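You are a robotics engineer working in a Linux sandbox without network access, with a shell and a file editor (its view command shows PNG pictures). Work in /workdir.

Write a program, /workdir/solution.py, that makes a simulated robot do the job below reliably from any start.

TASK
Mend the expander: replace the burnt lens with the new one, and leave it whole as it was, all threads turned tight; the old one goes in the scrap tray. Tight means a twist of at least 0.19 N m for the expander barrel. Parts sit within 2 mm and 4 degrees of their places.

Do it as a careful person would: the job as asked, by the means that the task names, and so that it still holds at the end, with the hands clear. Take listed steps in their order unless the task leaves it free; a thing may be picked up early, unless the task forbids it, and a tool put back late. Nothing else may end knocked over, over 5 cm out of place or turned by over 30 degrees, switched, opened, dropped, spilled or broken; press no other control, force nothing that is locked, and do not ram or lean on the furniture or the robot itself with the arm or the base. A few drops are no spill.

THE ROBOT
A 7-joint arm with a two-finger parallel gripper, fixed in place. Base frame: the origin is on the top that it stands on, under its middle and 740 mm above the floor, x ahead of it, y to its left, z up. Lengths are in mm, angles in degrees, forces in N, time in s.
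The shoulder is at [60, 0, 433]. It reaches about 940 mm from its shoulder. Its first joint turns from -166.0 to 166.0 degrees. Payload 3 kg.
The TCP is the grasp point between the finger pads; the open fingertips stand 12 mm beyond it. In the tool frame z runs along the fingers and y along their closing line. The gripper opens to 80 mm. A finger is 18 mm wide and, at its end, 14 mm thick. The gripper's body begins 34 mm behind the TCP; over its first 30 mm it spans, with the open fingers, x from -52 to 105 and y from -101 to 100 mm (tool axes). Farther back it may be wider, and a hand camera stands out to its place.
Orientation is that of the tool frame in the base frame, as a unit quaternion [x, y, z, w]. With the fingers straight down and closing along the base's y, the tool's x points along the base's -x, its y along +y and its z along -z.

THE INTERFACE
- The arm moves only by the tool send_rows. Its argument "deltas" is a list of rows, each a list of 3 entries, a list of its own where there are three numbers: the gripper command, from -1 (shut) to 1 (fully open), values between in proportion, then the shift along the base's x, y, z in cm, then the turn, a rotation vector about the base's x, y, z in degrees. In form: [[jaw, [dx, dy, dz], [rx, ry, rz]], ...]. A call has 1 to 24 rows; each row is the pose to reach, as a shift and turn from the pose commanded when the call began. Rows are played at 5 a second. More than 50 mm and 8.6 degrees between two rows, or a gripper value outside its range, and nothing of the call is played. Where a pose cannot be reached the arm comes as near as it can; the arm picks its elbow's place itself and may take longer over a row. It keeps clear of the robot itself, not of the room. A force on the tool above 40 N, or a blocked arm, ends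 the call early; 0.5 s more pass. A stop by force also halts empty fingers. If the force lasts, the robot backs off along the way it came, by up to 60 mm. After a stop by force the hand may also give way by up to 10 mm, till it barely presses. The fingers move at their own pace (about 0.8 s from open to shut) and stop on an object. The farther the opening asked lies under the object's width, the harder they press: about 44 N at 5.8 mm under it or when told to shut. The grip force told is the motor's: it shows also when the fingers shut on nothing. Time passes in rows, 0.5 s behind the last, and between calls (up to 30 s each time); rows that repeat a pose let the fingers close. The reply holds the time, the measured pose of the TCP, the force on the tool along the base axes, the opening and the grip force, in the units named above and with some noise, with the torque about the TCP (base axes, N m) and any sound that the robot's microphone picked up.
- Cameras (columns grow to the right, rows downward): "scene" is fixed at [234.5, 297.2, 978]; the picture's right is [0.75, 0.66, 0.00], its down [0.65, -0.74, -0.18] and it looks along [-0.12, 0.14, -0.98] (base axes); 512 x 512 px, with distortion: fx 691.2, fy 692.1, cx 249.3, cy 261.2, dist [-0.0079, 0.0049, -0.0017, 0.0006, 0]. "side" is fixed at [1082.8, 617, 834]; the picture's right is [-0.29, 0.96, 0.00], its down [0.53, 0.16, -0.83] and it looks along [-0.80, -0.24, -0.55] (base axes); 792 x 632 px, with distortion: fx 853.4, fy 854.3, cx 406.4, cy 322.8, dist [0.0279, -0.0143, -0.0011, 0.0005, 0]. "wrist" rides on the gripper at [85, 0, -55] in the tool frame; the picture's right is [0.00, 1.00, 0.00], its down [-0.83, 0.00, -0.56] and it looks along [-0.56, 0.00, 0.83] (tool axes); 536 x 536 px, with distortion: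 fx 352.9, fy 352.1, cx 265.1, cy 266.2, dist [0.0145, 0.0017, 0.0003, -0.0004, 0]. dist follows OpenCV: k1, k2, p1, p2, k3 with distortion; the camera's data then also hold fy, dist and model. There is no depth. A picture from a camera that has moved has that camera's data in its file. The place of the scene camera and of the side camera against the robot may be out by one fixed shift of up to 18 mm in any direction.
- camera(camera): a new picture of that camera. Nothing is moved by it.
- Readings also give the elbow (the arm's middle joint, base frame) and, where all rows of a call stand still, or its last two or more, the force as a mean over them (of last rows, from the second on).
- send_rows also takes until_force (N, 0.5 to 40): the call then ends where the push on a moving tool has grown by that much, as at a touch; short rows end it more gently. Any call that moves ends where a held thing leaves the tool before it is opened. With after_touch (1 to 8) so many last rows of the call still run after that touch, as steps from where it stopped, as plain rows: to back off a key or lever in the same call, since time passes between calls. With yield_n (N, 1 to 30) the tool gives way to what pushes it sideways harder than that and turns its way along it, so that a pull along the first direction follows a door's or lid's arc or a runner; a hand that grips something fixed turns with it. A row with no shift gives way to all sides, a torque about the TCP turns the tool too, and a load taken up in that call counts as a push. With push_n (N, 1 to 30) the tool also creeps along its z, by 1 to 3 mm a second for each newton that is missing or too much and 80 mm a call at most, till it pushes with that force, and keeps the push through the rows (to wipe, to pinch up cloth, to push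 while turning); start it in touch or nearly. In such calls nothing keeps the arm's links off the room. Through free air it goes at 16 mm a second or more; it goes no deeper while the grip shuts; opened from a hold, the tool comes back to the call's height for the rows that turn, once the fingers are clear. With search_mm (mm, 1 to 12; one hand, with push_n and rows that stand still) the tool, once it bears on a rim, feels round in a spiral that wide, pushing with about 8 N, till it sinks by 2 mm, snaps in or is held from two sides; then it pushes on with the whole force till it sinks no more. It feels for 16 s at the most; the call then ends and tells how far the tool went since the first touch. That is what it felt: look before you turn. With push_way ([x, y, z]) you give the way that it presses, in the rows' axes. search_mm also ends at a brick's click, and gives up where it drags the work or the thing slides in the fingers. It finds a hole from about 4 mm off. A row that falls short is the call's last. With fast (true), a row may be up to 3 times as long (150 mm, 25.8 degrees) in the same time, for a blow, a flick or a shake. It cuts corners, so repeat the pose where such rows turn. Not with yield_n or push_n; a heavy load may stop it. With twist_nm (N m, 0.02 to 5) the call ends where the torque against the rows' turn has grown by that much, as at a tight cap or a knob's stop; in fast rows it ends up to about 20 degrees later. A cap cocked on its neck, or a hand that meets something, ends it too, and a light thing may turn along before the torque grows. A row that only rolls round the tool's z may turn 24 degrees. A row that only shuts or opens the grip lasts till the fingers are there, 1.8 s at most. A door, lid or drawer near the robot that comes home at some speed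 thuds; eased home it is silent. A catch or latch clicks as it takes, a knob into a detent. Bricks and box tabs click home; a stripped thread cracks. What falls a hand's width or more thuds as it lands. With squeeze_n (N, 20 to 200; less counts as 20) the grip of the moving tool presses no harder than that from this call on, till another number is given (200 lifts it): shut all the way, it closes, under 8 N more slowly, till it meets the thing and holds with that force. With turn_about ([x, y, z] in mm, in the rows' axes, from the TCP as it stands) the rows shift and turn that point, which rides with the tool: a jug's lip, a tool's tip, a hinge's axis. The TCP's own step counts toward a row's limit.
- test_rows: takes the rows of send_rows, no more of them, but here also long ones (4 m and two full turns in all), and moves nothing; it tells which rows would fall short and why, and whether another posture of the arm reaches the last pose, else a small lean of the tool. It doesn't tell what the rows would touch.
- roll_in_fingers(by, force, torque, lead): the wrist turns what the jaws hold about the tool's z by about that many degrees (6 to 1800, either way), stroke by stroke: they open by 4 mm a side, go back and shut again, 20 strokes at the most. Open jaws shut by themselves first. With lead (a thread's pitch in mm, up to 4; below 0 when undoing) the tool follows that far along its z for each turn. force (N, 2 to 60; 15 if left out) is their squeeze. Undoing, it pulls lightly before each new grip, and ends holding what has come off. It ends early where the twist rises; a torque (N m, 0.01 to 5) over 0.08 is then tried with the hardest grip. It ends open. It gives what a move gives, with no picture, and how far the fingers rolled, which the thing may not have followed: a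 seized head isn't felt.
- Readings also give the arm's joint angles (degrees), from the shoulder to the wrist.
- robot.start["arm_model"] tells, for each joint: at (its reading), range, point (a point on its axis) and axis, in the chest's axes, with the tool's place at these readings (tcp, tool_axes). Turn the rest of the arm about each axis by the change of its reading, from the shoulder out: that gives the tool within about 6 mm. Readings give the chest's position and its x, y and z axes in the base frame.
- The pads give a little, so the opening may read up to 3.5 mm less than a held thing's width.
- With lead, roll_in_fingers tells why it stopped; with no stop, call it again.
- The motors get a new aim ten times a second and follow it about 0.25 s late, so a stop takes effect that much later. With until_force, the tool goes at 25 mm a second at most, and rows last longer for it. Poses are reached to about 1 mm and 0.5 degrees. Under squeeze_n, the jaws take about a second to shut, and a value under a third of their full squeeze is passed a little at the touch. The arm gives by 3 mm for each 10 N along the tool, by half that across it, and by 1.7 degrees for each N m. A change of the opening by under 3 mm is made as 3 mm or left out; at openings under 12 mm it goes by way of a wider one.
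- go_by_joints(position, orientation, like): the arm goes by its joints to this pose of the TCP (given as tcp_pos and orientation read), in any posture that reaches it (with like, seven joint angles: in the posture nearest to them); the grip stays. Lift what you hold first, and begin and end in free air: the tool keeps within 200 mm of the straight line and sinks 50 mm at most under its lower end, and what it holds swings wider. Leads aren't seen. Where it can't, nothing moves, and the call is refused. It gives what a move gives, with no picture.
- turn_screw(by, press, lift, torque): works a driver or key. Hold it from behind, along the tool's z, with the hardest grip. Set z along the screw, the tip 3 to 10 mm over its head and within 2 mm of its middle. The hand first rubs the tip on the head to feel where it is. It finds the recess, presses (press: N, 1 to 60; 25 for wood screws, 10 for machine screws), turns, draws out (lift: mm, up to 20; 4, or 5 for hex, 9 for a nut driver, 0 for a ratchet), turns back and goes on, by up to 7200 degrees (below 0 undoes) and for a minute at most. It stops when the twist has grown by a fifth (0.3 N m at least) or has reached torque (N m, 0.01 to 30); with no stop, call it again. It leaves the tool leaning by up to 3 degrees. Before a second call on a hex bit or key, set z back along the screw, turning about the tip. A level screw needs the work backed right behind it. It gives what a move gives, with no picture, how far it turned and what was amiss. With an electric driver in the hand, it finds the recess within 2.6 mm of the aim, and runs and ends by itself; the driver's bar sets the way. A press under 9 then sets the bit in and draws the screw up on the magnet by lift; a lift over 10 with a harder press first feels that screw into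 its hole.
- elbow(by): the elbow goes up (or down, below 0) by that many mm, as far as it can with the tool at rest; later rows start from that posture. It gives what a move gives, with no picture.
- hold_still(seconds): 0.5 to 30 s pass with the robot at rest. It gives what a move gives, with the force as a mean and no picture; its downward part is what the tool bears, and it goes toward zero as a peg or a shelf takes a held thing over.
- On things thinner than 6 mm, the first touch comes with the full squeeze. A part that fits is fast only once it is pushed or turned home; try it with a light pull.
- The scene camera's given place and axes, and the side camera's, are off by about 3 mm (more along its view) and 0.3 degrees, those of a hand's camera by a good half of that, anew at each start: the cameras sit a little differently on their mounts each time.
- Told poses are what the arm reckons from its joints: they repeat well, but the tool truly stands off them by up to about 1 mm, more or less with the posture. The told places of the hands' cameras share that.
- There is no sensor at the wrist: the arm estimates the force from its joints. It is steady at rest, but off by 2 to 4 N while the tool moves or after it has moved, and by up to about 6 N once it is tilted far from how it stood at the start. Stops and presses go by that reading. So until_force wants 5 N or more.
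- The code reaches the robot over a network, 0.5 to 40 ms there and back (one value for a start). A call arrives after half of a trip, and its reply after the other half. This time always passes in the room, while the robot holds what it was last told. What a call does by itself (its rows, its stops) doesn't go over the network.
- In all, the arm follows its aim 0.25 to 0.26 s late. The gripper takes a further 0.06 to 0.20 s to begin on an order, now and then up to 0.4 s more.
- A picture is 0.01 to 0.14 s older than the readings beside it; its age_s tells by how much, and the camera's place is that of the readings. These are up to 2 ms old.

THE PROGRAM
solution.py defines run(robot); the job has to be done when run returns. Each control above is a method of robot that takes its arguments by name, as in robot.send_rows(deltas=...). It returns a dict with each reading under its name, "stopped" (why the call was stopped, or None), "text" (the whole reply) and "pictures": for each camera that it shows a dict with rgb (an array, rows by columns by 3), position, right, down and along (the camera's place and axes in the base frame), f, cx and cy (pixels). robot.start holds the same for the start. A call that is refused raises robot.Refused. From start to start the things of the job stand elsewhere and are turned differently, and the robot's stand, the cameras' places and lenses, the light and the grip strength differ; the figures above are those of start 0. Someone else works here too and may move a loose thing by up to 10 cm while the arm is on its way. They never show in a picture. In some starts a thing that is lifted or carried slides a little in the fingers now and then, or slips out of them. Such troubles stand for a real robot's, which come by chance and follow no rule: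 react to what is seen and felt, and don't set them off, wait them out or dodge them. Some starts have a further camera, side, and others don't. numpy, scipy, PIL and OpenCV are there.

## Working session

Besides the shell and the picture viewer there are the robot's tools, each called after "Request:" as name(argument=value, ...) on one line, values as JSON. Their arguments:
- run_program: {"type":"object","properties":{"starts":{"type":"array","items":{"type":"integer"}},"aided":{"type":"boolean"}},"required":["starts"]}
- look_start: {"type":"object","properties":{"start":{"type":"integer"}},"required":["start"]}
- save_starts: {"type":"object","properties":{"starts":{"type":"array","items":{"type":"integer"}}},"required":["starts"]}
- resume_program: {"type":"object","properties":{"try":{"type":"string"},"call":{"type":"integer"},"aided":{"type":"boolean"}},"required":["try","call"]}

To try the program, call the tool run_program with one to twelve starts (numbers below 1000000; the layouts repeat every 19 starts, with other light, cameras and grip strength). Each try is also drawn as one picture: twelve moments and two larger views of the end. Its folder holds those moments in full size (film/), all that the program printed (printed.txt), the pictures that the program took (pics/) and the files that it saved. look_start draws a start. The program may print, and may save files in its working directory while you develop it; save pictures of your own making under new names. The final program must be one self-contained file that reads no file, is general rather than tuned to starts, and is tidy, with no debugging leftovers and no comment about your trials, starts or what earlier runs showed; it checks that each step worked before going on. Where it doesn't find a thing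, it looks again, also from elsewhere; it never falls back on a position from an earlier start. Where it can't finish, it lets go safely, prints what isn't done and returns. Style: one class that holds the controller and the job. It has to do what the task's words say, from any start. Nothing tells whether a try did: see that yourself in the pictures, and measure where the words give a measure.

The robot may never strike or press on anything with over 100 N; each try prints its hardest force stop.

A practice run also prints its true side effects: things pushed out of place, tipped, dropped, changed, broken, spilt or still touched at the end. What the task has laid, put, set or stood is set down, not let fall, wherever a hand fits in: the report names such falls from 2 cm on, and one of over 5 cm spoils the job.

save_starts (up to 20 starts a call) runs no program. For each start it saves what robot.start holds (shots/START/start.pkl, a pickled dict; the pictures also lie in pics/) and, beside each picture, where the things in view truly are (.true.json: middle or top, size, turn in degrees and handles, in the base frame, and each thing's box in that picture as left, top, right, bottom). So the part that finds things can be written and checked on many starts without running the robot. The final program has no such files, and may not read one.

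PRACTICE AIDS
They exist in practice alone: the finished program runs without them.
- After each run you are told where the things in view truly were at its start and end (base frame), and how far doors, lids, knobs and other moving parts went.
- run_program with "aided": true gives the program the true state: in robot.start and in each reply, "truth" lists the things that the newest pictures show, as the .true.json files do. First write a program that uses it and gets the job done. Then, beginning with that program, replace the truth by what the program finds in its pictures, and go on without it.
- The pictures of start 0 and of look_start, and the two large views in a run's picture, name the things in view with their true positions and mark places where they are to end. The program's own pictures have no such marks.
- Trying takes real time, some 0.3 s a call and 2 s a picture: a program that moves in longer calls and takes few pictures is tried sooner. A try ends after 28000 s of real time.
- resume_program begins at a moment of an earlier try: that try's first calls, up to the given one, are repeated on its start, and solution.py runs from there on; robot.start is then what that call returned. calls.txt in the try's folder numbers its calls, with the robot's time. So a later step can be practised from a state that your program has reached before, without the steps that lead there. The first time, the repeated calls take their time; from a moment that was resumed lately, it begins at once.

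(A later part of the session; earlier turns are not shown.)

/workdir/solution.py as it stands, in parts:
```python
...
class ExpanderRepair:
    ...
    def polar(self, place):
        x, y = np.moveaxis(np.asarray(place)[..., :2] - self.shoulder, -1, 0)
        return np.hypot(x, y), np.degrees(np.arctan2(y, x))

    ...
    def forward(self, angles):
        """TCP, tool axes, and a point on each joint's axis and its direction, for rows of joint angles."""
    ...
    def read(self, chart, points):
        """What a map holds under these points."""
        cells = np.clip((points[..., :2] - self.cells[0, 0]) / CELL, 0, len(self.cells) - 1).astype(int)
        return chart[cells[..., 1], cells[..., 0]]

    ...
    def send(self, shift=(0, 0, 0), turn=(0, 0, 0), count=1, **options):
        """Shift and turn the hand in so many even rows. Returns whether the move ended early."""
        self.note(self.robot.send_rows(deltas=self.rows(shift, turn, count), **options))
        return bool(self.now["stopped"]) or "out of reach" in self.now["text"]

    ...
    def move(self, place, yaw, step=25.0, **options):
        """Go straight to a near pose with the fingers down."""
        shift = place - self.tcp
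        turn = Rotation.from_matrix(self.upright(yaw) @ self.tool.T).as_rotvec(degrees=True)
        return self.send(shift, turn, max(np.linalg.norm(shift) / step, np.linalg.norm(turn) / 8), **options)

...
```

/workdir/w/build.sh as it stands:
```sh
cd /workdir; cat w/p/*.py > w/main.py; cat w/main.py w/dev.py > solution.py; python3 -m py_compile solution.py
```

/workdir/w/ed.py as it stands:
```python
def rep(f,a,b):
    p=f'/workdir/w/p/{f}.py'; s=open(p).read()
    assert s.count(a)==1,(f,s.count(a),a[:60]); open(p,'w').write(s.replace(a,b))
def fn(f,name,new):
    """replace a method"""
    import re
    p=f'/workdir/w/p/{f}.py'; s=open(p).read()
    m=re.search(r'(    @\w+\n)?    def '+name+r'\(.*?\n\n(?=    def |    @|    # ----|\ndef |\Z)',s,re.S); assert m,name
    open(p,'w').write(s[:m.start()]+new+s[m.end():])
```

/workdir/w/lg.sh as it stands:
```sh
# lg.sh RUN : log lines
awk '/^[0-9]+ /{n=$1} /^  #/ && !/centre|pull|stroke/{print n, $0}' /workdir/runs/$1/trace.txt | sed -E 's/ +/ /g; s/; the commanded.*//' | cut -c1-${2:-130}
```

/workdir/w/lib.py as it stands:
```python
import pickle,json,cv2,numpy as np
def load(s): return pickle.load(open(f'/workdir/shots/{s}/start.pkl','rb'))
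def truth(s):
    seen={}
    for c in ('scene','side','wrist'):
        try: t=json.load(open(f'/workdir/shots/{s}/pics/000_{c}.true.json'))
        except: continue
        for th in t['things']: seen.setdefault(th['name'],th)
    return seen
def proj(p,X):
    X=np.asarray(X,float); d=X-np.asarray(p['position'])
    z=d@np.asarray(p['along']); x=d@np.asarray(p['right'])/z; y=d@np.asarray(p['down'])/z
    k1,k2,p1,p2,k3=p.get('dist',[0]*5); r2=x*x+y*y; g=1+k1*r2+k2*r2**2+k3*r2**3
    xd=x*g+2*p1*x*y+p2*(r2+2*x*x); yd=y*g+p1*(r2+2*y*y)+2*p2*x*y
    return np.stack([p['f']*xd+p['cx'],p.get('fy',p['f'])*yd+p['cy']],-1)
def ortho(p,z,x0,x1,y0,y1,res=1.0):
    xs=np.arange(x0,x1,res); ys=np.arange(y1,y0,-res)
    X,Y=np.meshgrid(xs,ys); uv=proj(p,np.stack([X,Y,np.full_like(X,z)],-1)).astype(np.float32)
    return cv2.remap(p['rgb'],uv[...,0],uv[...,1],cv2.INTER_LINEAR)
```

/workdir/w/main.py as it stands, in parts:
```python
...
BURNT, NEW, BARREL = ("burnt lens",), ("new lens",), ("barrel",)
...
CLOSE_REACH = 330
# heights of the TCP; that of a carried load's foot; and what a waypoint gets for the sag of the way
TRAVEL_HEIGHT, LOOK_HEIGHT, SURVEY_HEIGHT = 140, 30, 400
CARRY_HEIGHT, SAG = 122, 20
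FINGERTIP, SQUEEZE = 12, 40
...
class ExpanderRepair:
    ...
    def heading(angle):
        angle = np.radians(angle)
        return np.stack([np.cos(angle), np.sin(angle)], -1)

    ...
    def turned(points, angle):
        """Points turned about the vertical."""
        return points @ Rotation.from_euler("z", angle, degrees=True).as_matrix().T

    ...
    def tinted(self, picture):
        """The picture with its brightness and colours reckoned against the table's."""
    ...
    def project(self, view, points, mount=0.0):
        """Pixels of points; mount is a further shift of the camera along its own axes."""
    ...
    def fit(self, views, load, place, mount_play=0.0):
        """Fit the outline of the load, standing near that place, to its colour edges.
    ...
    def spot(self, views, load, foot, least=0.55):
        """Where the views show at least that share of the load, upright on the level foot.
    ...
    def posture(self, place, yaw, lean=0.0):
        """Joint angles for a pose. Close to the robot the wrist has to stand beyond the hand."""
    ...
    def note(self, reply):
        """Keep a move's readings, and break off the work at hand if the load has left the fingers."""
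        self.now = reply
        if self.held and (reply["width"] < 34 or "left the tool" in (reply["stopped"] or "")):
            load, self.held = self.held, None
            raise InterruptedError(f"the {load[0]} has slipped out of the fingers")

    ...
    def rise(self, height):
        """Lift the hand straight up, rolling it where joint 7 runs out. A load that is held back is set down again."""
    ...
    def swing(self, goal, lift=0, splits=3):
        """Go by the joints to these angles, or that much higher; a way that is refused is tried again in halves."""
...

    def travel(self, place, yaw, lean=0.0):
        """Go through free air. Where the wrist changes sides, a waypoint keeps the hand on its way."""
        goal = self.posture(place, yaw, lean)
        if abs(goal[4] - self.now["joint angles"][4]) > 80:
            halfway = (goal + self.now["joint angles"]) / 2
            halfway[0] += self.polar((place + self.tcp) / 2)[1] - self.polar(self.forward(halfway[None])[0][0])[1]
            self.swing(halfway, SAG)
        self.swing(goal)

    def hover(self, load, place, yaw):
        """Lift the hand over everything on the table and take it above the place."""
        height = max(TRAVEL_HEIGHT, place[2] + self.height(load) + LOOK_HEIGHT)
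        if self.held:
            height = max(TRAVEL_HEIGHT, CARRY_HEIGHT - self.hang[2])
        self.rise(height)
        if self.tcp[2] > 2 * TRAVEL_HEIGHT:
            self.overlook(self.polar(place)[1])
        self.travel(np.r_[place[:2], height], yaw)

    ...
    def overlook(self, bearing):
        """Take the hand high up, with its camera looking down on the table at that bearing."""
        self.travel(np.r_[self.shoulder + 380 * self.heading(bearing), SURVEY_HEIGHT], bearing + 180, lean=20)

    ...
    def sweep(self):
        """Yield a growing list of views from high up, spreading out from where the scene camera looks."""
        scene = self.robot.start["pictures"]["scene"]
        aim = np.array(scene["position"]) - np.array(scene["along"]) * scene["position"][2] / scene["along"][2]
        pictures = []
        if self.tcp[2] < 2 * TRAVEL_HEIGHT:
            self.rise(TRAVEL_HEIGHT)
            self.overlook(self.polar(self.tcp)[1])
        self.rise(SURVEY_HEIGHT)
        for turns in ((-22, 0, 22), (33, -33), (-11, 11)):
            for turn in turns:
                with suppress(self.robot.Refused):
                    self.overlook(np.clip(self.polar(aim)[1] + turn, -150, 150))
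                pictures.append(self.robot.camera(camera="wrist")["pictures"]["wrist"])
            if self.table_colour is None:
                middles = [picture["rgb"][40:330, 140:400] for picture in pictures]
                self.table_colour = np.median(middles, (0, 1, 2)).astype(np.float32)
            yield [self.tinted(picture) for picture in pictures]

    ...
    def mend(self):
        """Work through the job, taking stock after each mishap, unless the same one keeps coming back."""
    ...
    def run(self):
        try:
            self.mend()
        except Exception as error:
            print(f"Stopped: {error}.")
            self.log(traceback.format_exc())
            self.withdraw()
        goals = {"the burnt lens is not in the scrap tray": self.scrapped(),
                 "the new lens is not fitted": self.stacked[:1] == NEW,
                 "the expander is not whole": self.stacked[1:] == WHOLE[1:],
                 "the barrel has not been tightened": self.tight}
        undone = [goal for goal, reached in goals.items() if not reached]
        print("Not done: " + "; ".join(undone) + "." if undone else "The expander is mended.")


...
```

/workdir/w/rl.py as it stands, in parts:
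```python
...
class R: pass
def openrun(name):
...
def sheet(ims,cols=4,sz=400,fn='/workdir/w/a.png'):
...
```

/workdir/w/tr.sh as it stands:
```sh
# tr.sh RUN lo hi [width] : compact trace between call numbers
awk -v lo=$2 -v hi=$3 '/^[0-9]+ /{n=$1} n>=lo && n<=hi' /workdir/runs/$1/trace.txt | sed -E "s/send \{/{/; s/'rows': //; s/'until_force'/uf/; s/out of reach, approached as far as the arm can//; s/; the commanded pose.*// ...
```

View /workdir/w/a.png

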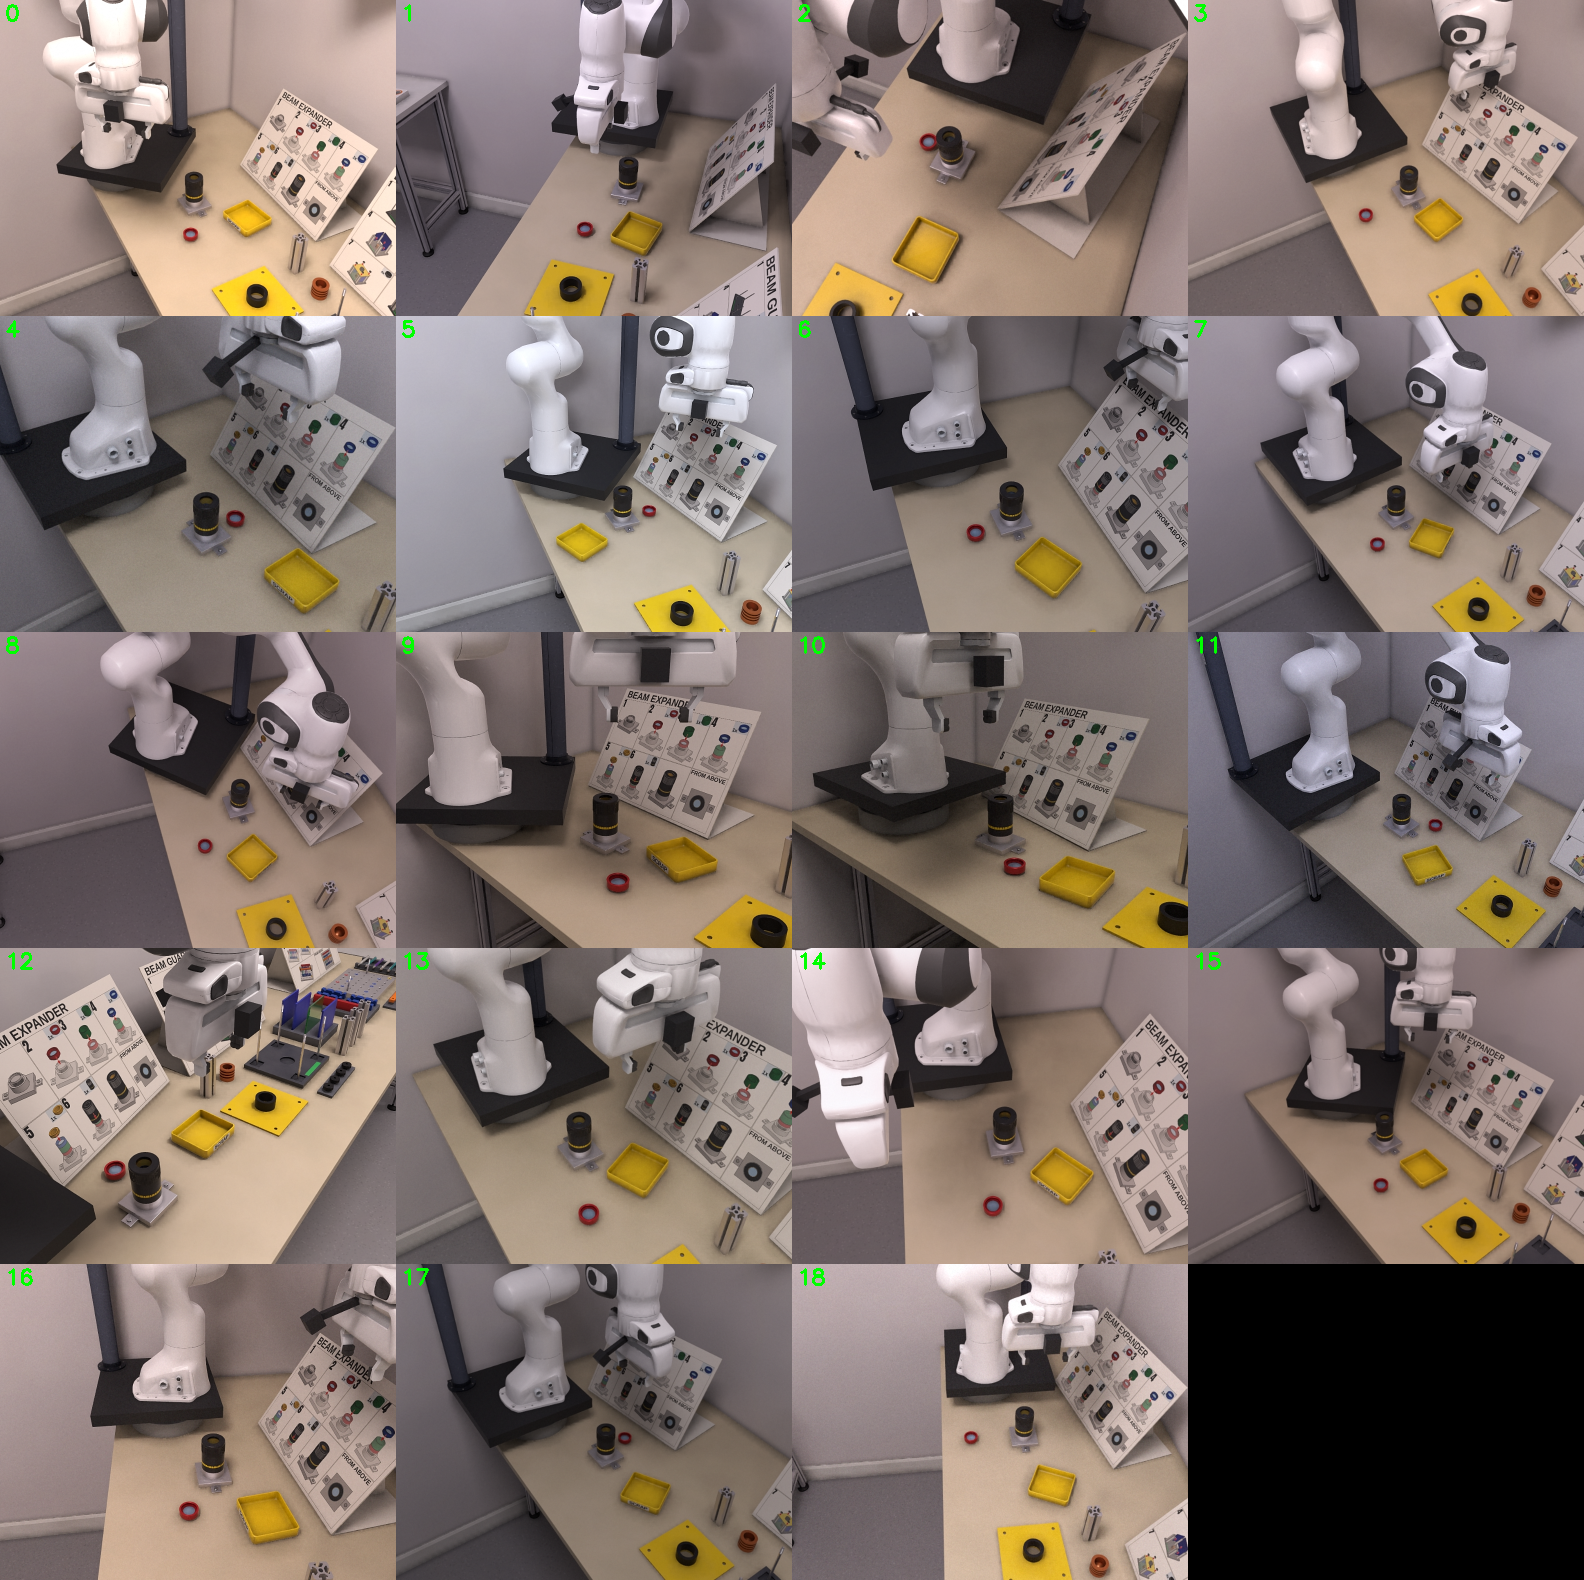

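```bash
cd /workdir; python3 - <<'E'
import cv2,numpy as np,json
d='/workdir/runs/041_start21/pics/'
ims=[cv2.resize(cv2.imread(d+f),s) for f,s in(('000_side.png',(640,512)),('000_scene.png',(512,512)))]
cv2.imwrite('/workdir/w/a.png',np.hstack(ims))
for c in('side','scene'): j=json.load(open(d+f'000_{c}.json')); print(c,j['position'],j['along'])
for c in('side','scene'):
    j=json.load(open(f'/workdir/runs/027_start30/pics/000_{c}.json')); print(c,j['position'],j['along'])
E
grep -h "leant" runs/031_start2/trace.txt | cut -c200-500
```

```text
side [681.4, -488.6, 681.7] [-0.4903, 0.6356, -0.5963]
scene [448.6, 153.8, 986.0] [-0.1911, -0.1284, -0.9731]
side [-246.6, -965.5, 577.1] [0.3259, 0.7983, -0.5064]
scene [-397.3, -440.1, 1237.4] [0.3791, 0.0536, -0.9238]
, 0, 131, -1, 4, -118] stopped in row 11: the force on the tool changed by as much as was asked; the commanded pose now lies on the row's line, as far along as the tool got ['the forearm leant on something, up to 5 N']
```

View /workdir/w/a.png

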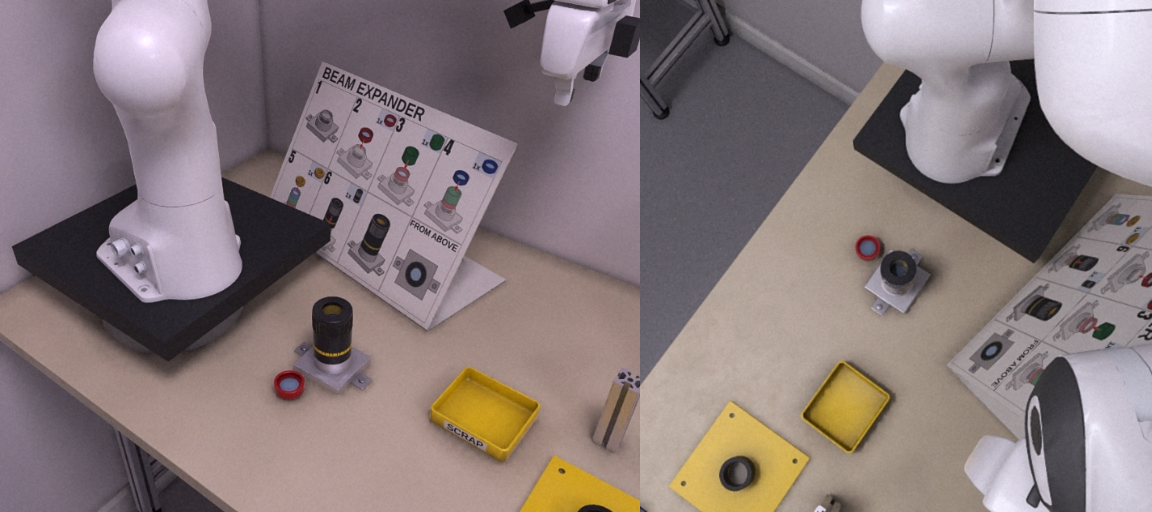

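```bash
cd /workdir; cat > w/gba.py <<'E'
exec(open('/workdir/w/rl.py').read())
r=R(); r.start=load(2); e=ExpanderRepair(r)
D=sum([pickle.load(open(f,'rb')) for f in glob.glob('/workdir/runs/041*/gb.pkl')],[])
from collections import Counter
print(Counter((d[0],d[3] is None, abs(d[1][4]-d[2][4])>80) for d in D))
for k,q0,g,q,p,st in D:
    if q is None and k=='direct':
        t,T,_,_=e.forward(np.linspace(q0,g,30)); u=(t[-1]-t[0]); u/=np.linalg.norm(u); dev=np.linalg.norm(np.cross(t-t[0],u),axis=1).max()
        print(k,np.round(q0).astype(int),np.round(g).astype(int),'z',t[[0,-1],2].round(),'r',e.polar(t[[0,-1]])[0].round(),e.polar(t)[0].min().round(),'dev',round(dev))
off=[(np.abs(np.array(q)-g).max()) for k,q0,g,q,p,st in D if q is not None]; print(np.percentile(off,[50,90,99,100]))
E
python3 w/gba.py | head -50; sh w/build.sh; cat >> solution.py <<'E'

def _run(robot):
    e = ExpanderRepair(robot); e.log = lambda *a: None
    e.move(np.array([480., -60, 380]), 180); e.move(np.array([480., -60, 380]), -90)
    e.send(turn=(55, 0, 0), count=10); robot.camera(camera='wrist')
    e.send(turn=(15, 0, 0), count=4); robot.camera(camera='wrist')
E
```

```text
Counter({('direct', False, np.True_): 578, ('direct', False, np.False_): 198, ('direct', True, np.True_): 1, ('again', False, np.True_): 1})
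direct [ -47    6    3  159   -2   15 -100] [  23   19  -40  145 -148  -23   57] z [180. 180.] r [379. 295.] 295.0 dev 111
[ 2.    5.57 13.98 21.53]
```

Request:
run_program(starts=[2])

```text
start 2: the program ran to its end; ended at 8 s after 6 calls; force stops 0; side effects: none; picture: runs/042_start2/film.png
truly, at the start (base frame, mm): new lens middle [262.0, -25.0, 9.0], turned 94.0 degrees; output lens middle [280.0, 47.0, 83.0], turned 0.0 degrees; pressure ring middle [280.0, 47.0, 95.0], turned 0.0 degrees; expander barrel middle [280.0, 47.0, 69.0], turned 0.0 degrees; exp scrap top [495.0, 92.0, 4.0], turned -2.0 degrees; scrap tray middle [495.0, 92.0, 13.0], turned -2.0 degrees; slotted post middle [635.0, 157.0, 55.0], turned -2.0 degrees; guard roof middle [670.0, 12.0, 16.0], turned 0.0 degrees; beam dump middle [725.0, 157.0, 18.0], turned 0.0 degrees
truly, at the end (base frame, mm): new lens middle [262.0, -25.0, 9.0], turned 94.0 degrees; output lens middle [280.0, 47.0, 83.0], turned 0.0 degrees; pressure ring middle [280.0, 47.0, 95.0], turned 0.0 degrees; expander barrel middle [280.0, 47.0, 69.0], turned 0.0 degrees; exp scrap top [495.0, 92.0, 4.0], turned -2.0 degrees; scrap tray middle [495.0, 92.0, 13.0], turned -2.0 degrees; slotted post middle [635.0, 157.0, 55.0], turned -2.0 degrees; guard roof middle [670.0, 12.0, 16.0], turned 0.0 degrees
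```

```bash
cd /workdir; python3 - <<'E'
import cv2,glob,numpy as np
fs=sorted(glob.glob('/workdir/runs/042_start2/pics/*wrist.png'))[1:]
cv2.imwrite('/workdir/w/a.png',np.hstack([cv2.imread(f) for f in fs]))
E
cat runs/042_start2/pics/005_wrist.json | head -c 600; ls runs/042_start2/pics; python3 - <<'E'
import json,glob
for s in (2,0):
  for f in glob.glob(f'/workdir/shots/{s}/pics/*side.true.json'):
    for t in json.load(open(f)):
        if 'leaflet' in t['name']: print(t)
E
```

```text
{"position": [480.8, -153.9, 342.5], "right": [-1.0, 0.0022, -0.0026], "down": [-0.0025, 0.0135, 0.9999], "along": [0.0022, 0.9999, -0.0135], "f": 352.9, "cx": 265.1, "cy": 266.2, "fy": 352.1, "dist": [0.0145, 0.0017, 0.0003, -0.0004, 0], "model": "radial", "age_s": 0.079}000_scene.json
000_scene.png
000_side.json
000_side.png
000_wrist.json
000_wrist.png
005_wrist.json
005_wrist.png
007_wrist.json
007_wrist.pngTraceback (most recent call last):
  File "<stdin>", line 5, in <module>
TypeError: string indices must be integers, not 'str'
```

View /workdir/w/a.png

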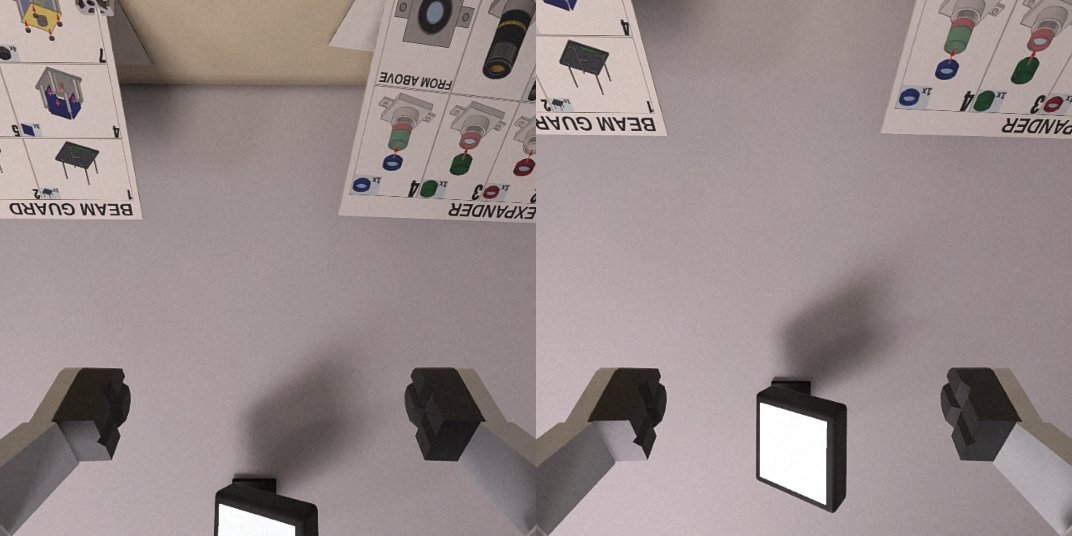

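```bash
cd /workdir; cat > w/fl.py <<'E'
exec(open('/workdir/w/rl.py').read())
import json,re
def leaflet(l):
    for f in glob.glob(f'/workdir/shots/{l}/pics/*.true.json'):
        j=json.load(open(f)); j=j if isinstance(j,list) else next(v for v in j.values() if isinstance(v,list))
        for t in j:
            if t['name']=='expander leaflet': return t
def lpts(t):
    key=[k for k in t if 'turn' in k or k=='yaw'][0]
    x=np.linspace(-210,210,43); s=np.linspace(0,1,20)
    P=np.array([[a,-96+140*b,265*b] for a in x for b in s])
    return ExpanderRepair.turned(P,t[key])+np.r_[t['centre'][:2],0]
body=np.array([[x,y,z] for x in(-28,28) for y in(-101,0,101) for z in(-34,-100)]+[[105,0,-55],[-52,0,-40],[0,0,57],[27,0,57],[-27,0,57]],float)
def clear(e,qs,LP):
    out=[]
    for a,b in zip(qs,qs[1:]):
        t,T,piv,_=e.forward(np.linspace(a,b,15)); W=(t[:,None]+np.einsum('nij,pj->npi',T,body)).reshape(-1,3)
        out.append(min(np.linalg.norm(W[:,None]-LP,axis=2).min(), np.linalg.norm(piv[:,4,None]-LP,axis=2).min()-65))
    return min(out)
res=[]
for d in sorted(glob.glob('/workdir/runs/03[89]_start*')):
    l=int(d.split('start')[1])%19; L=pickle.load(open(d+'/log.pkl','rb')); r=R(); r.start=load(l); e=ExpanderRepair(r); LP=lpts(leaflet(l))
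    segs=[]
    for n,nm,a,b,w in L['path']:
        if nm!='go_by_joints': segs.append(None); continue
        if segs and segs[-1]: segs[-1].append(np.array(b))
        else: segs.append([np.array(a),np.array(b)])
    for s in filter(None,segs):
        a,b=s[0],s[-1]
        if abs(a[4]-b[4])<80: continue
        t=e.forward(np.array([a,b,(a+b)/2]))[0]; dl=e.polar((t[0]+t[1])/2)[1]-e.polar(t[2])[1]; u=np.eye(7)[0]*dl
        res.append((l,a[4]<b[4],t[:2,2].max()>300,dl,clear(e,s,LP),clear(e,[a,b],LP),clear(e,[a,b+u,b],LP),clear(e,[a,b+2*u,b],LP),clear(e,[a,a+u,b+u,b],LP),min(clear(e,[a,a],LP),clear(e,[b,b],LP))))
A=np.array(res,float); print(len(A))
for out in(0,1):
  for hi in(0,1):
    B=A[(A[:,1]==out)&(A[:,2]==hi)]; print('outward',out,'high',hi,len(B),'delta',np.percentile(B[:,3],[0,50,100]),'min clear: now,direct,k1,k2,3call,ends',B[:,4:].min(0),'p10',np.percentile(B[:,4:],10,0))
E
python3 w/fl.py
```

```text
Traceback (most recent call last):
  File "/workdir/w/fl.py", line 22, in <module>
    l=int(d.split('start')[1])%19; L=pickle.load(open(d+'/log.pkl','rb')); r=R(); r.start=load(l); e=ExpanderRepair(r); LP=lpts(leaflet(l))
                                                                                                                           ~~~~^^^^^^^^^^^^
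  File "/workdir/w/fl.py", line 9, in lpts
    key=[k for k in t if 'turn' in k or k=='yaw'][0]
                    ^
TypeError: 'NoneType' object is not iterable
```

```bash
cd /workdir; python3 - <<'E'
import json,glob
for l in range(19):
    got=None
    for f in glob.glob(f'/workdir/shots/{l}/pics/*.true.json'):
        j=json.load(open(f)); 
        s=json.dumps(j); i=s.find('expander leaflet')
        if i>0: got=s[i-10:i+170]
    if l<2 or not got: print(l,got, s[:100])
E
```

```text
0 None {"time_s": 0.0, "things": [{"name": "new lens", "centre": [234.0, 335.0, 9.0], "size": [42.0, 42.0, 
1 None {"time_s": 0.0, "things": [{"name": "new lens", "centre": [30.0, -475.0, 9.0], "size": [42.0, 42.0, 
2 None {"time_s": 0.0, "things": [{"name": "new lens", "centre": [262.0, -25.0, 9.0], "size": [42.0, 42.0, 
9 None {"time_s": 0.0, "things": [{"name": "new lens", "centre": [261.0, 327.0, 9.0], "size": [42.0, 42.0, 
10 None {"time_s": 0.0, "things": [{"name": "new lens", "centre": [378.0, -21.0, 9.0], "size": [42.0, 42.0, 
14 None {"time_s": 0.0, "things": [{"name": "new lens", "centre": [38.0, -449.0, 9.0], "size": [42.0, 42.0, 
```

```bash
cd /workdir; sed -i "s/^def lpts(t):/KN={0:(-74,613,40),2:(165,327,-12),9:(-140,460,42),10:(258,286,-13),14:(403,-389,-88),1:(337,-291,-97)}\nleaflet0=leaflet\ndef leaflet(l): return leaflet0(l) or dict(centre=KN[l][:2],turn=KN[l][2])\ndef lpts(t):/" w/fl.py; python3 w/fl.py
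```

```text
181
outward 0 high 0 70 delta [-11.33  -8.75   2.13] min clear: now,direct,k1,k2,3call,ends [52.22 19.63 37.33 55.63 50.87 69.95] p10 [87.36 74.27 93.67 93.67 93.67 93.67]
outward 0 high 1 22 delta [-3.39  3.42 16.75] min clear: now,direct,k1,k2,3call,ends [29.23 34.18 13.81  7.73  9.03 78.73] p10 [62.97 58.13 41.96 13.2  24.93 81.46]
outward 1 high 0 68 delta [-12.78  -6.45   0.47] min clear: now,direct,k1,k2,3call,ends [53.48 35.54 46.69 55.32 57.53 64.86] p10 [78.24 73.18 80.   87.18 90.27 93.94]
outward 1 high 1 21 delta [ 2.3   9.36 18.16] min clear: now,direct,k1,k2,3call,ends [ 28.95  42.85  31.48  18.39   8.53 101.59] p10 [ 37.55  63.68  52.03  37.14  17.66 115.82]
```

```bash
cd /workdir/w; cat > e.py <<'E'
from ed import *
rep('0head','''# heights of the TCP; that of a carried load's foot; and what a waypoint gets for the sag of the way
TRAVEL_HEIGHT, LOOK_HEIGHT, SURVEY_HEIGHT = 140, 30, 400
CARRY_HEIGHT, SAG = 122, 20''','''# heights of the TCP over the work, over the tall things and for the survey
TRAVEL_HEIGHT, CLEAR_HEIGHT, SURVEY_HEIGHT = 140, 330, 400
# heights of a carried load's foot, and of the TCP over a thing that it looks at
CARRY_HEIGHT, LOOK_HEIGHT = 122, 30''')
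fn('5move','swing','''    def swing(self, angles):
        """Go by the joints to these angles."""
        tcp, tool, _, _ = self.forward(angles[None])
        self.note(self.robot.go_by_joints(position=tcp[0].tolist(), like=angles.tolist(),
                                          orientation=Rotation.from_matrix(tool[0]).as_quat().tolist()))
        if self.now["stopped"]:
            raise InterruptedError("the arm met something on its way")

''')
fn('5move','travel','''    def travel(self, place, yaw, lean=0.0):
        """Go through free air. Where the wrist changes sides the hand swings out to the left, so it keeps right."""
        start, goal = np.array(self.now["joint angles"]), self.posture(place, yaw, lean)
        swerve = self.polar(self.forward((start + goal)[None] / 2)[0][0])[1] - self.polar((place + self.tcp) / 2)[1]
        if abs(goal[4] - start[4]) > 80 and swerve > 2:
            for angles in (start, goal):
                with suppress(self.robot.Refused):
                    self.swing(angles - swerve * np.eye(7)[0])
        try:
            self.swing(goal)
        except self.robot.Refused:
            with suppress(self.robot.Refused):
                self.swing((goal + self.now["joint angles"]) / 2)
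            self.swing(goal)

''')
rep('5move','if self.tcp[2] > 2 * TRAVEL_HEIGHT:','if self.tcp[2] > CLEAR_HEIGHT - 20:')
rep('6find','''        if self.tcp[2] < 2 * TRAVEL_HEIGHT:
            self.rise(TRAVEL_HEIGHT)
            self.overlook(self.polar(self.tcp)[1])
        self.rise(SURVEY_HEIGHT)
''','''        if self.tcp[2] < CLEAR_HEIGHT - 20:
            self.rise(TRAVEL_HEIGHT)
            self.overlook(self.polar(self.tcp)[1])
''')
rep('7job','''        try:
            self.mend()''','''        try:
            self.move(np.r_[self.tcp[:2], CLEAR_HEIGHT], self.yaw)
            self.mend()''')
E
python3 e.py; sh build.sh; cd ..; sh w/lg.sh 040_start72 | head -30; sh w/tr.sh 040_start72 88 112 170 | sed -E 's/R[0-9]+ //; s/np.float64//'
```

```text
18 # calibrated [201.32 196.82] 0.49 [-0.44 -3.4 -9.53]
110 # hold barrel 11.25 [ 0. 0. -57.2]
112 # lowered barrel [296.1 91.91 0. ] -3.15
121 # inspect spacer [199.57 195.88 50. ] [3.88 4.75 0. ] 0.43
127 # inspect spacer [199.57 195.88 50. ] [3.28 5.27 0. ] 0.43
133 # inspect spacer [199.57 195.88 50. ] [3.77 4.94 0. ] 0.43
139 # inspect spacer [199.57 195.88 50. ] [3.51 4.47 0. ] 0.43
139 # MISHAP the spacer could not be taken where it was
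150 # seated pressure ring [6.6 1.16] 0.99
150 # seated pressure ring [ 4.53 -2.33] 0.43
150 # seated pressure ring [5.91 1.53] 0.43
150 # seated pressure ring [3.28 5.04] 0.43
150 # stock ('burnt lens', 'spacer', 'output lens', 'pressure ring') {('new lens',): array([381.04, 209.9 , 0. ]), ('barrel',): ar
175 # MISHAP the parts in the expander lay askew
186 # seated pressure ring [6.35 1.92] 1.0
186 # seated pressure ring [ 4.74 -1.54] 0.43
186 # seated pressure ring [5.72 2.12] 0.43
186 # seated pressure ring [3.18 5.36] 0.43
186 # stock ('burnt lens', 'spacer', 'output lens', 'pressure ring') {('new lens',): array([381.04, 209.9 , 0. ]), ('barrel',): ar
211 # MISHAP the parts in the expander lay askew
222 # seated pressure ring [6.73 1.18] 0.99
222 # seated pressure ring [ 4.81 -2.88] 0.43
222 # seated pressure ring [5.58 1.35] 0.43
222 # seated pressure ring [3.11 4.73] 0.43
222 # stock ('burnt lens', 'spacer', 'output lens', 'pressure ring') {('new lens',): array([381.04, 209.9 , 0. ]), ('barrel',): ar
247 # MISHAP the parts in the expander lay askew
258 # seated pressure ring [6.88 2.11] 0.99
258 # seated pressure ring [ 4.57 -1.71] 0.43
258 # seated pressure ring [5.59 2.27] 0.43
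258 # seated pressure ring [2.98 5.33] 0.43
88 {(5,(0.62),[0.0,0.0,0.0],[-0.0,0.4,-99.1])} t120.9 p[199.5,196.1,90.6] yaw -39.5 tilt 0.2 F[-0.6,0.1,-1.0] w64.7 0.0 q[5,27,25,160,-115,12,3]  
89 {(1,(0.62),[0.1,-0.2,0.5])} t121.6 p[199.3,196.1,92.0] yaw -38.9 tilt 0.3 F[-1.2,-0.1,-0.6] w64.7 0.0 q[5,26,25,160,-115,12,3]  
90 {'squeeze_n': 40,(2,-1.0,[0.0,0.0,0.0])} t123.4 p[199.3,196.1,91.9] yaw -38.8 tilt 0.1 F[-1.1,-0.4,3.0] w53.8 27.0 q[5,26,25,160,-115,12,2]  
91 {(5,-1.0,[0.0,0.0,0.0],[-0.1,-0.2,98.6])} t124.9 p[199.3,195.7,92.2] yaw 60.3 tilt 0.1 F[-0.8,4.7,0.2] w53.8 26.9 q[31,25,5,156,-126,2,-78]  
92 {(2,(0.64),[0.0,0.0,0.0])} t126.8 p[199.4,195.7,92.1] yaw 60.8 tilt 0.1 F[-0.7,1.3,1.9] w65.9 0.0 q[31,25,4,156,-126,2,-78]  
93 {(2,0.68,[0.0,0.0,0.0])} t127.8 p[199.4,195.7,92.2] yaw 60.8 tilt 0.1 F[-0.8,1.3,1.9] w65.9 0.1 q[31,25,4,156,-126,2,-78]  
94 {(3,0.68,[0.0,0.0,48.7])} t129.3 p[199.5,195.9,139.9] yaw 59.9 tilt 0.3 F[0.0,0.0,-0.5] w65.9 0.0 q[61,10,-26,172,-74,-4,-129]  
95 go_b {} t133.0 p[199.0,195.6,140.4] yaw 10.6 tilt 0.1 F[-1.3,0.0,1.2] w65.9 0.0 q[66,17,-22,155,-143,-11,-2]  
96 {uf: 8,(10,0.68,[0.6,0.3,-49.0])} t135.5 p[199.7,196.3,91.6] yaw 10.7 tilt 0.2 F[-1.2,1.1,1.9] w65.9 0.0 q[44,26,-2,152,-142,-1,-6]  
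97 {(3,0.68,[0.0,0.0,0.0],[0.1,-0.1,-46.6])} t136.6 p[200.1,196.6,91.3] yaw -36.3 tilt 0.3 F[-1.7,-1.6,0.7] w65.9 0.0 q[29,25,7,156,-125,3,17]  
98 {(1,0.68,[-0.5,-0.7,0.1])} t137.3 p[200.1,194.8,91.3] yaw -35.5 tilt 0.3 F[-2.0,-1.3,1.2] w65.9 0.1 q[29,25,6,156,-124,3,15]  
99 {'squeeze_n': 40,(2,-1.0,[0.0,0.0,0.0])} t139.1 p[200.1,195.6,92.4] yaw -35.6 tilt 0.2 F[-0.9,-2.7,4.2] w53.4 27.5 q[29,24,6,157,-124,2,15]  
100 {(3,-1.0,[0.0,0.0,0.0],[0.2,-0.1,46.2])} t140.2 p[200.3,196.0,92.6] yaw 10.7 tilt 0.1 F[4.4,-2.4,0.9] w53.4 26.7 q[43,25,-2,153,-139,-1,-9]  
101 {(2,(0.64),[0.0,0.0,0.0])} t141.8 p[200.3,196.0,92.5] yaw 10.9 tilt 0.1 F[-1.3,-1.2,1.5] w65.5 0.0 q[43,25,-2,153,-140,-1,-9]  
102 {(3,(0.64),[0.0,0.0,0.0],[-0.1,-0.0,-46.8])} t142.8 p[199.7,195.4,92.3] yaw -36.7 tilt 0.1 F[0.1,0.3,0.1] w65.5 0.2 q[28,24,7,157,-123,3,14]  
103 {(1,(0.64),[-0.1,0.5,-0.8])} t143.6 p[199.3,196.3,91.2] yaw -35.3 tilt 0.1 F[-0.2,1.5,0.7] w65.5 0.0 q[28,25,7,157,-124,3,14]  
104 {'squeeze_n': 40,(2,-1.0,[0.0,0.0,0.0])} t145.3 p[199.1,196.1,91.1] yaw -35.3 tilt 0.0 F[0.2,2.1,0.3] w53.4 27.0 q[28,25,7,157,-123,3,14]  
105 {(3,-1.0,[0.0,0.0,0.0],[-0.0,0.0,45.9])} t146.5 p[199.2,196.1,91.2] yaw 10.4 tilt 0.2 F[-1.8,1.8,0.0] w53.4 26.6 q[43,26,-2,152,-139,-1,-9]  
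106 {uf: 9,(5,-1.0,[0.0,0.0,7.0])} t148.0 p[199.7,196.0,98.0] yaw 10.2 tilt 0.2 F[-1.0,1.9,-2.0] w53.4 26.8 q[45,24,-4,153,-138,-2,-9]  
  # pull -39.21 6.8 [199.57 195.88]
107 {(5,-1.0,[0.0,0.0,81.2])} t149.5 p[198.8,196.0,179.5] yaw 10.1 tilt 0.3 F[-1.1,-0.6,-1.4] w53.4 26.9 q[91,12,-45,155,-149,-18,7]  
108 go_b {} t151.2 p[296.1,92.0,179.2] yaw 14.9 tilt 0.2 F[-1.6,-0.7,-0.7] w53.4 26.3 q[54,13,-41,152,-150,-19,-29]  
109 test_rows {(9,-1.0,[0.0,-0.1,-124.7])} every row is in reach
110 camera []
  # hold barrel 11.25 [  0.    0.  -57.2]
111 {uf: 8,(20,-1.0,[0.0,-0.1,-99.8])} t156.1 p[295.7,91.8,79.0] yaw 15.6 tilt 0.2 F[0.0,0.7,-0.9] w53.4 26.9 q[7,28,0,151,-136,0,-52]  
112 {uf: 6,(12,-1.0,[0.4,0.1,-14.1])} t159.0 p[296.9,92.1,65.3] yaw 15.6 tilt 0.3 F[-0.2,1.2,-0.8] w53.4 27.3 q[4,31,2,149,-137,2,-51]  
  # lowered barrel [296.1   91.91   0.  ] -3.15
```

```bash
cd /workdir; grep -H calibrated runs/03[6-9]*/trace.txt runs/040*/trace.txt | sed -E 's/runs.(...)_start([0-9]+).*\] ([0-9.]+) \[(.*)\]/\2:\3[\4]/; s/ +/ /g' | tr '\n' ' '; cat > w/t8.py <<'E'
exec(open('/workdir/w/rl.py').read())
e,P=openrun('040_start72'); ks=sorted(P)[:7]; print(ks, e.table_colour)
sheet([(k,P[k]['rgb']) for k in ks[3:]]+[(k,e.tinted(P[k])['black']) for k in ks[3:]],cols=4,sz=380)
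E
python3 w/t8.py
```

```text
1:0.92[ 1.47 0.77 -6.13] 10:0.89[ 0.14 2.25 -3.85] 13:0.9[-0.08 -0.39 -4.11] 18:0.92[ 1.2 -0.83 -0.88] 2:0.9[-0.59 -0.35 0.19] 3:0.9[ 0.36 -0.22 -0.46] 4:0.93[ 1.83 -1.35 -2.26] 7:0.91[ 1.07 -1.24 -4.12] 0:0.89[ 1.33 -0.42 -0.52] 1:0.92[ 1.5 0.9 -5.98] 10:0.9[ 0.1 2.23 -3.81] 15:0.73[-0.86 -0.41 -1.73] 18:0.91[ 1.22 -0.81 -0.91] 2:0.89[-0.93 -0.32 0.1 ] 3:0.9[ 0.39 -0.1 -0.4 ] 4:0.92[ 1.76 -1.23 -2.05] 5:0.68[-0.15 -1.42 -1.94] 7:0.91[ 1.03 -1.19 -4.15] 0:0.9[ 1.26 -0.37 -0.48] 1:0.93[ 1.51 0.79 -6.12] 2:0.88[-0.88 -0.26 0.17] 3:0.9[ 0.39 -0.15 -0.47] 4:0.93[ 1.95 -1.35 -2.43] 5:0.69[-0.1 -1.4 -1.97] 6:0.87[-1.12 0.75 -0.01] 7:0.91[ 0.98 -1.22 -4.19] 8:0.86[ 0.77 -0.01 -4.79] 9:0.88[-1.19 -2.51 -4.09] 49:0.9[-0.95 1.35 -4.02] 50:0.9[ 1.41 -0.38 1.14] 51:0.89[ 0.56 0.07 -4.54] 52:0.9[ 1.45 0.3 -3.75] 53:0.74[-0.75 -0.42 -3.39] 54:0.92[ 2.24 -0.8 -2.93] 55:0.92[ 1.99 -0.7 -2.16] 56:0.91[-0.98 -1.83 -3.49] 57:0.9[0.86 0.3 1.44] 62:0.68[-0.2 -0.39 -2.77] 65:0.88[ 0.18 -0.65 0.95] 66:0.88[-0.05 1.48 -4.99] 67:0.89[ 1.21 -0.78 -4.66] 68:0.88[ 0.63 0.97 -2.28] 69:0.92[-1.18 -1.69 -1.83] 70:0.91[-1.28 0.7 -6.04] 71:0.91[-1.05 -0.36 -4.31] 72:0.49[-0.44 -3.4 -9.53] 76:0.88[0.63 0.95 0.89] 79:0.88[ 1.12 -0.02 -1.07] 81:0.67[ 0.73 0.23 -5.11] 83:0.89[ 1.74 -0.97 -1.59] 84:0.89[-0.14 0.65 -1.16] 85:0.86[ 1.55 0.58 -3.07] [3, 5, 7, 12, 14, 16, 18] [157. 128. 108.]
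```

View /workdir/w/a.png

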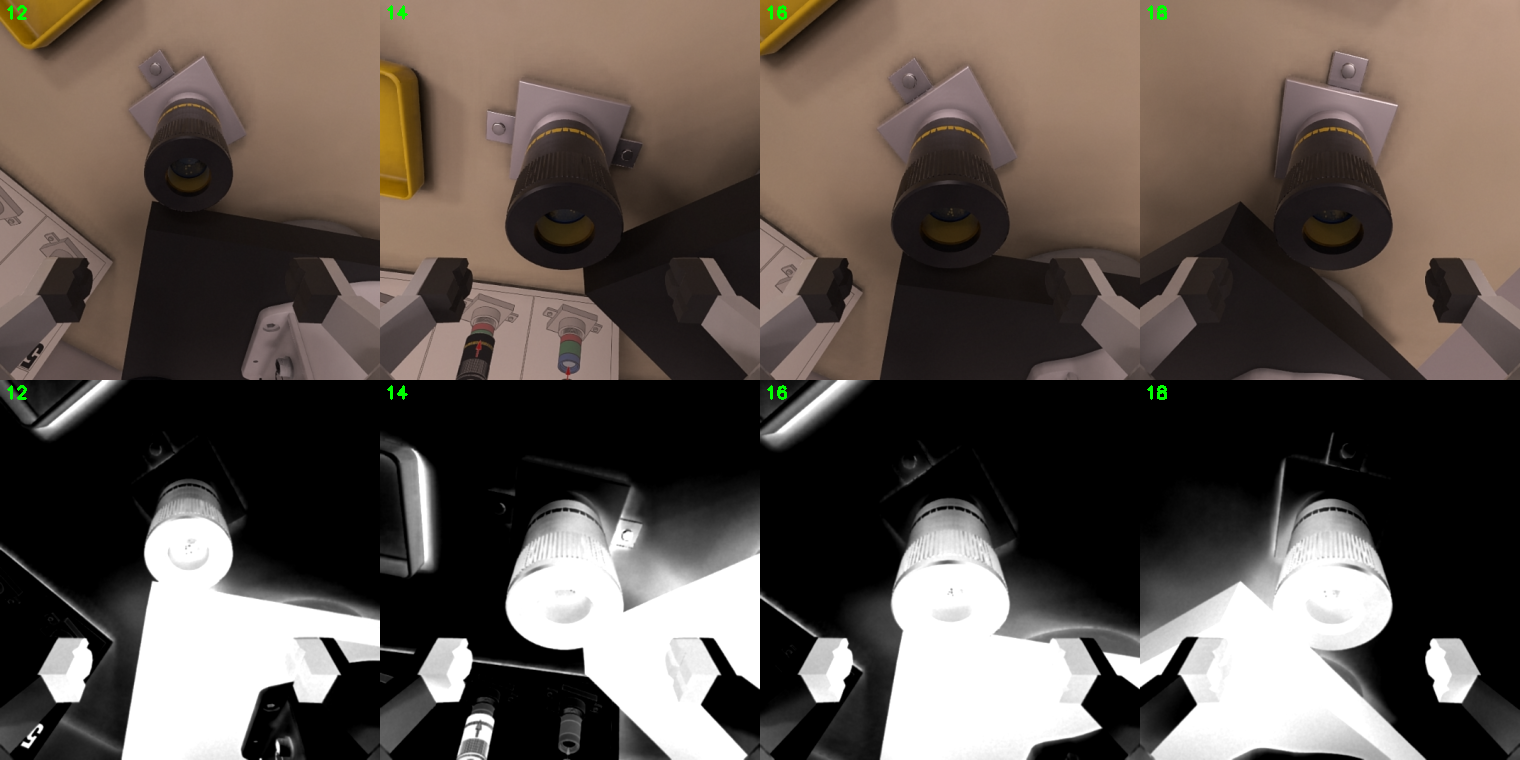

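```bash
cd /workdir; cat > w/t8.py <<'E'
exec(open('/workdir/w/rl.py').read())
def prep(name):
    e,P=openrun(name); ks=sorted(P)[:7]; e.mount=np.zeros(3)
    V=[e.tinted(P[k]) for k in ks]
    return e,V
if __name__=='__main__':
  for name in('040_start72','039_start53','040_start81','040_start70'):
    e,V=prep(name)
    b=e.spot(V[:3],BARREL,30); p=b[0][1]; print(name,[(round(v,2),q) for v,q in b[:3]])
    g=e.fit(V[3:],BARREL,p,3); print(' once',g)
    e.mount=g[2]; g2=e.fit(V[3:],BARREL,g[0],3); print(' twice',g2[0],g2[1],g2[2]+g[2]); e.mount=np.zeros(3)
    h=e.fit(V[3:4],BARREL,p); print(' high',h[:2], e.fit(V[3:],BARREL,h[0],3))
E
python3 w/t8.py
```

```text
040_start72 [(np.float64(2.2), array([196.63, 195.05,  30.  ])), (np.float64(2.19), array([196.94, 193.87,  30.  ])), (np.float64(2.18), array([195.97, 196.48,  30.  ]))]
 once (array([201.32, 196.82,  30.  ]), np.float32(0.4893897), array([-0.44, -3.4 , -9.53]))
 twice [201.43 196.86  30.  ] 0.49583355 [-0.45 -3.53 -9.86]
 high (array([195.75, 194.94,  30.  ]), np.float32(0.54136956)) (array([201.33, 196.82,  30.  ]), np.float32(0.48935843), array([-0.44, -3.41, -9.56]))
039_start53 [(np.float64(2.2), array([199.41, 196.4 ,  30.  ])), (np.float64(2.2), array([199.72, 196.55,  30.  ])), (np.float64(2.2), array([198.61, 196.58,  30.  ]))]
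 once (array([200.38, 195.78,  30.  ]), np.float32(0.73948336), array([-0.75, -0.42, -3.39]))
 twice [200.38 195.78  30.  ] 0.7392653 [-0.75 -0.43 -3.4 ]
 high (array([193.69, 193.63,  30.  ]), np.float32(0.5138889)) (array([201.79, 195.87,  30.  ]), np.float32(0.4733023), array([ -0.84,  -4.78, -13.31]))
040_start81 [(np.float64(1.96), array([130.52, 264.97,  30.  ])), (np.float64(1.95), array([130.49, 263.83,  30.  ])), (np.float64(1.94), array([128.09, 265.73,  30.  ]))]
 once (array([128.7 , 266.43,  30.  ]), np.float32(0.6677164), array([ 0.73,  0.23, -5.11]))
 twice [128.71 266.44  30.  ] 0.6676333 [ 0.73  0.22 -5.13]
 high (array([128.8 , 265.54,  30.  ]), np.float32(0.43217313)) (array([128.7 , 266.43,  30.  ]), np.float32(0.6676636), array([ 0.73,  0.23, -5.11]))
040_start70 [(np.float64(2.02), array([281.03,  48.36,  30.  ])), (np.float64(2.0), array([279.9 ,  50.35,  30.  ])), (np.float64(1.99), array([281.42,  46.06,  30.  ]))]
 once (array([279.21,  46.88,  30.  ]), np.float32(0.9075196), array([-1.28,  0.7 , -6.04]))
 twice [279.21  46.88  30.  ] 0.9075313 [-1.28  0.7  -6.05]
 high (array([280.38,  44.71,  30.  ]), np.float32(0.38873973)) (array([279.21,  46.88,  30.  ]), np.float32(0.9075966), array([-1.28,  0.7 , -6.04]))
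```

```bash
cd /workdir; cat > w/t9.py <<'E'
exec(open('/workdir/w/t8.py').read().split("if __name__")[0])
e,V=prep('040_start72'); ims=[]
for p in([196.6,195,30],[201,196,30]):
    g=e.fit(V[3:],BARREL,np.array(p,float),3); print(g)
    for v in V[3:]:
        im=np.clip((v['rgb']/255.)**0.6*1.2,0,1); im=(im*255).astype(np.uint8).copy()
        for h in(0,77):
            px=e.project(v,g[0]+np.c_[27.5*e.heading(np.arange(0,360,6)),np.full(60,h)],g[2])
            for u in px: im[int(round(u[1])),int(round(u[0]))]=(0,255,0)
        c=e.project(v,g[0]+[0,0,45],g[2]).astype(int); ims.append(('',im[max(c[1]-130,0):c[1]+130,c[0]-130:c[0]+130]))
sheet(ims,cols=4,sz=390)
E
python3 w/t9.py
```

```text
(array([201.32, 196.83,  30.  ]), np.float32(0.49284205), array([-0.45, -3.4 , -9.55]))
(array([199.85, 196.75,  30.  ]), np.float32(0.7359832), array([-0.61,  0.7 , -0.6 ]))
```

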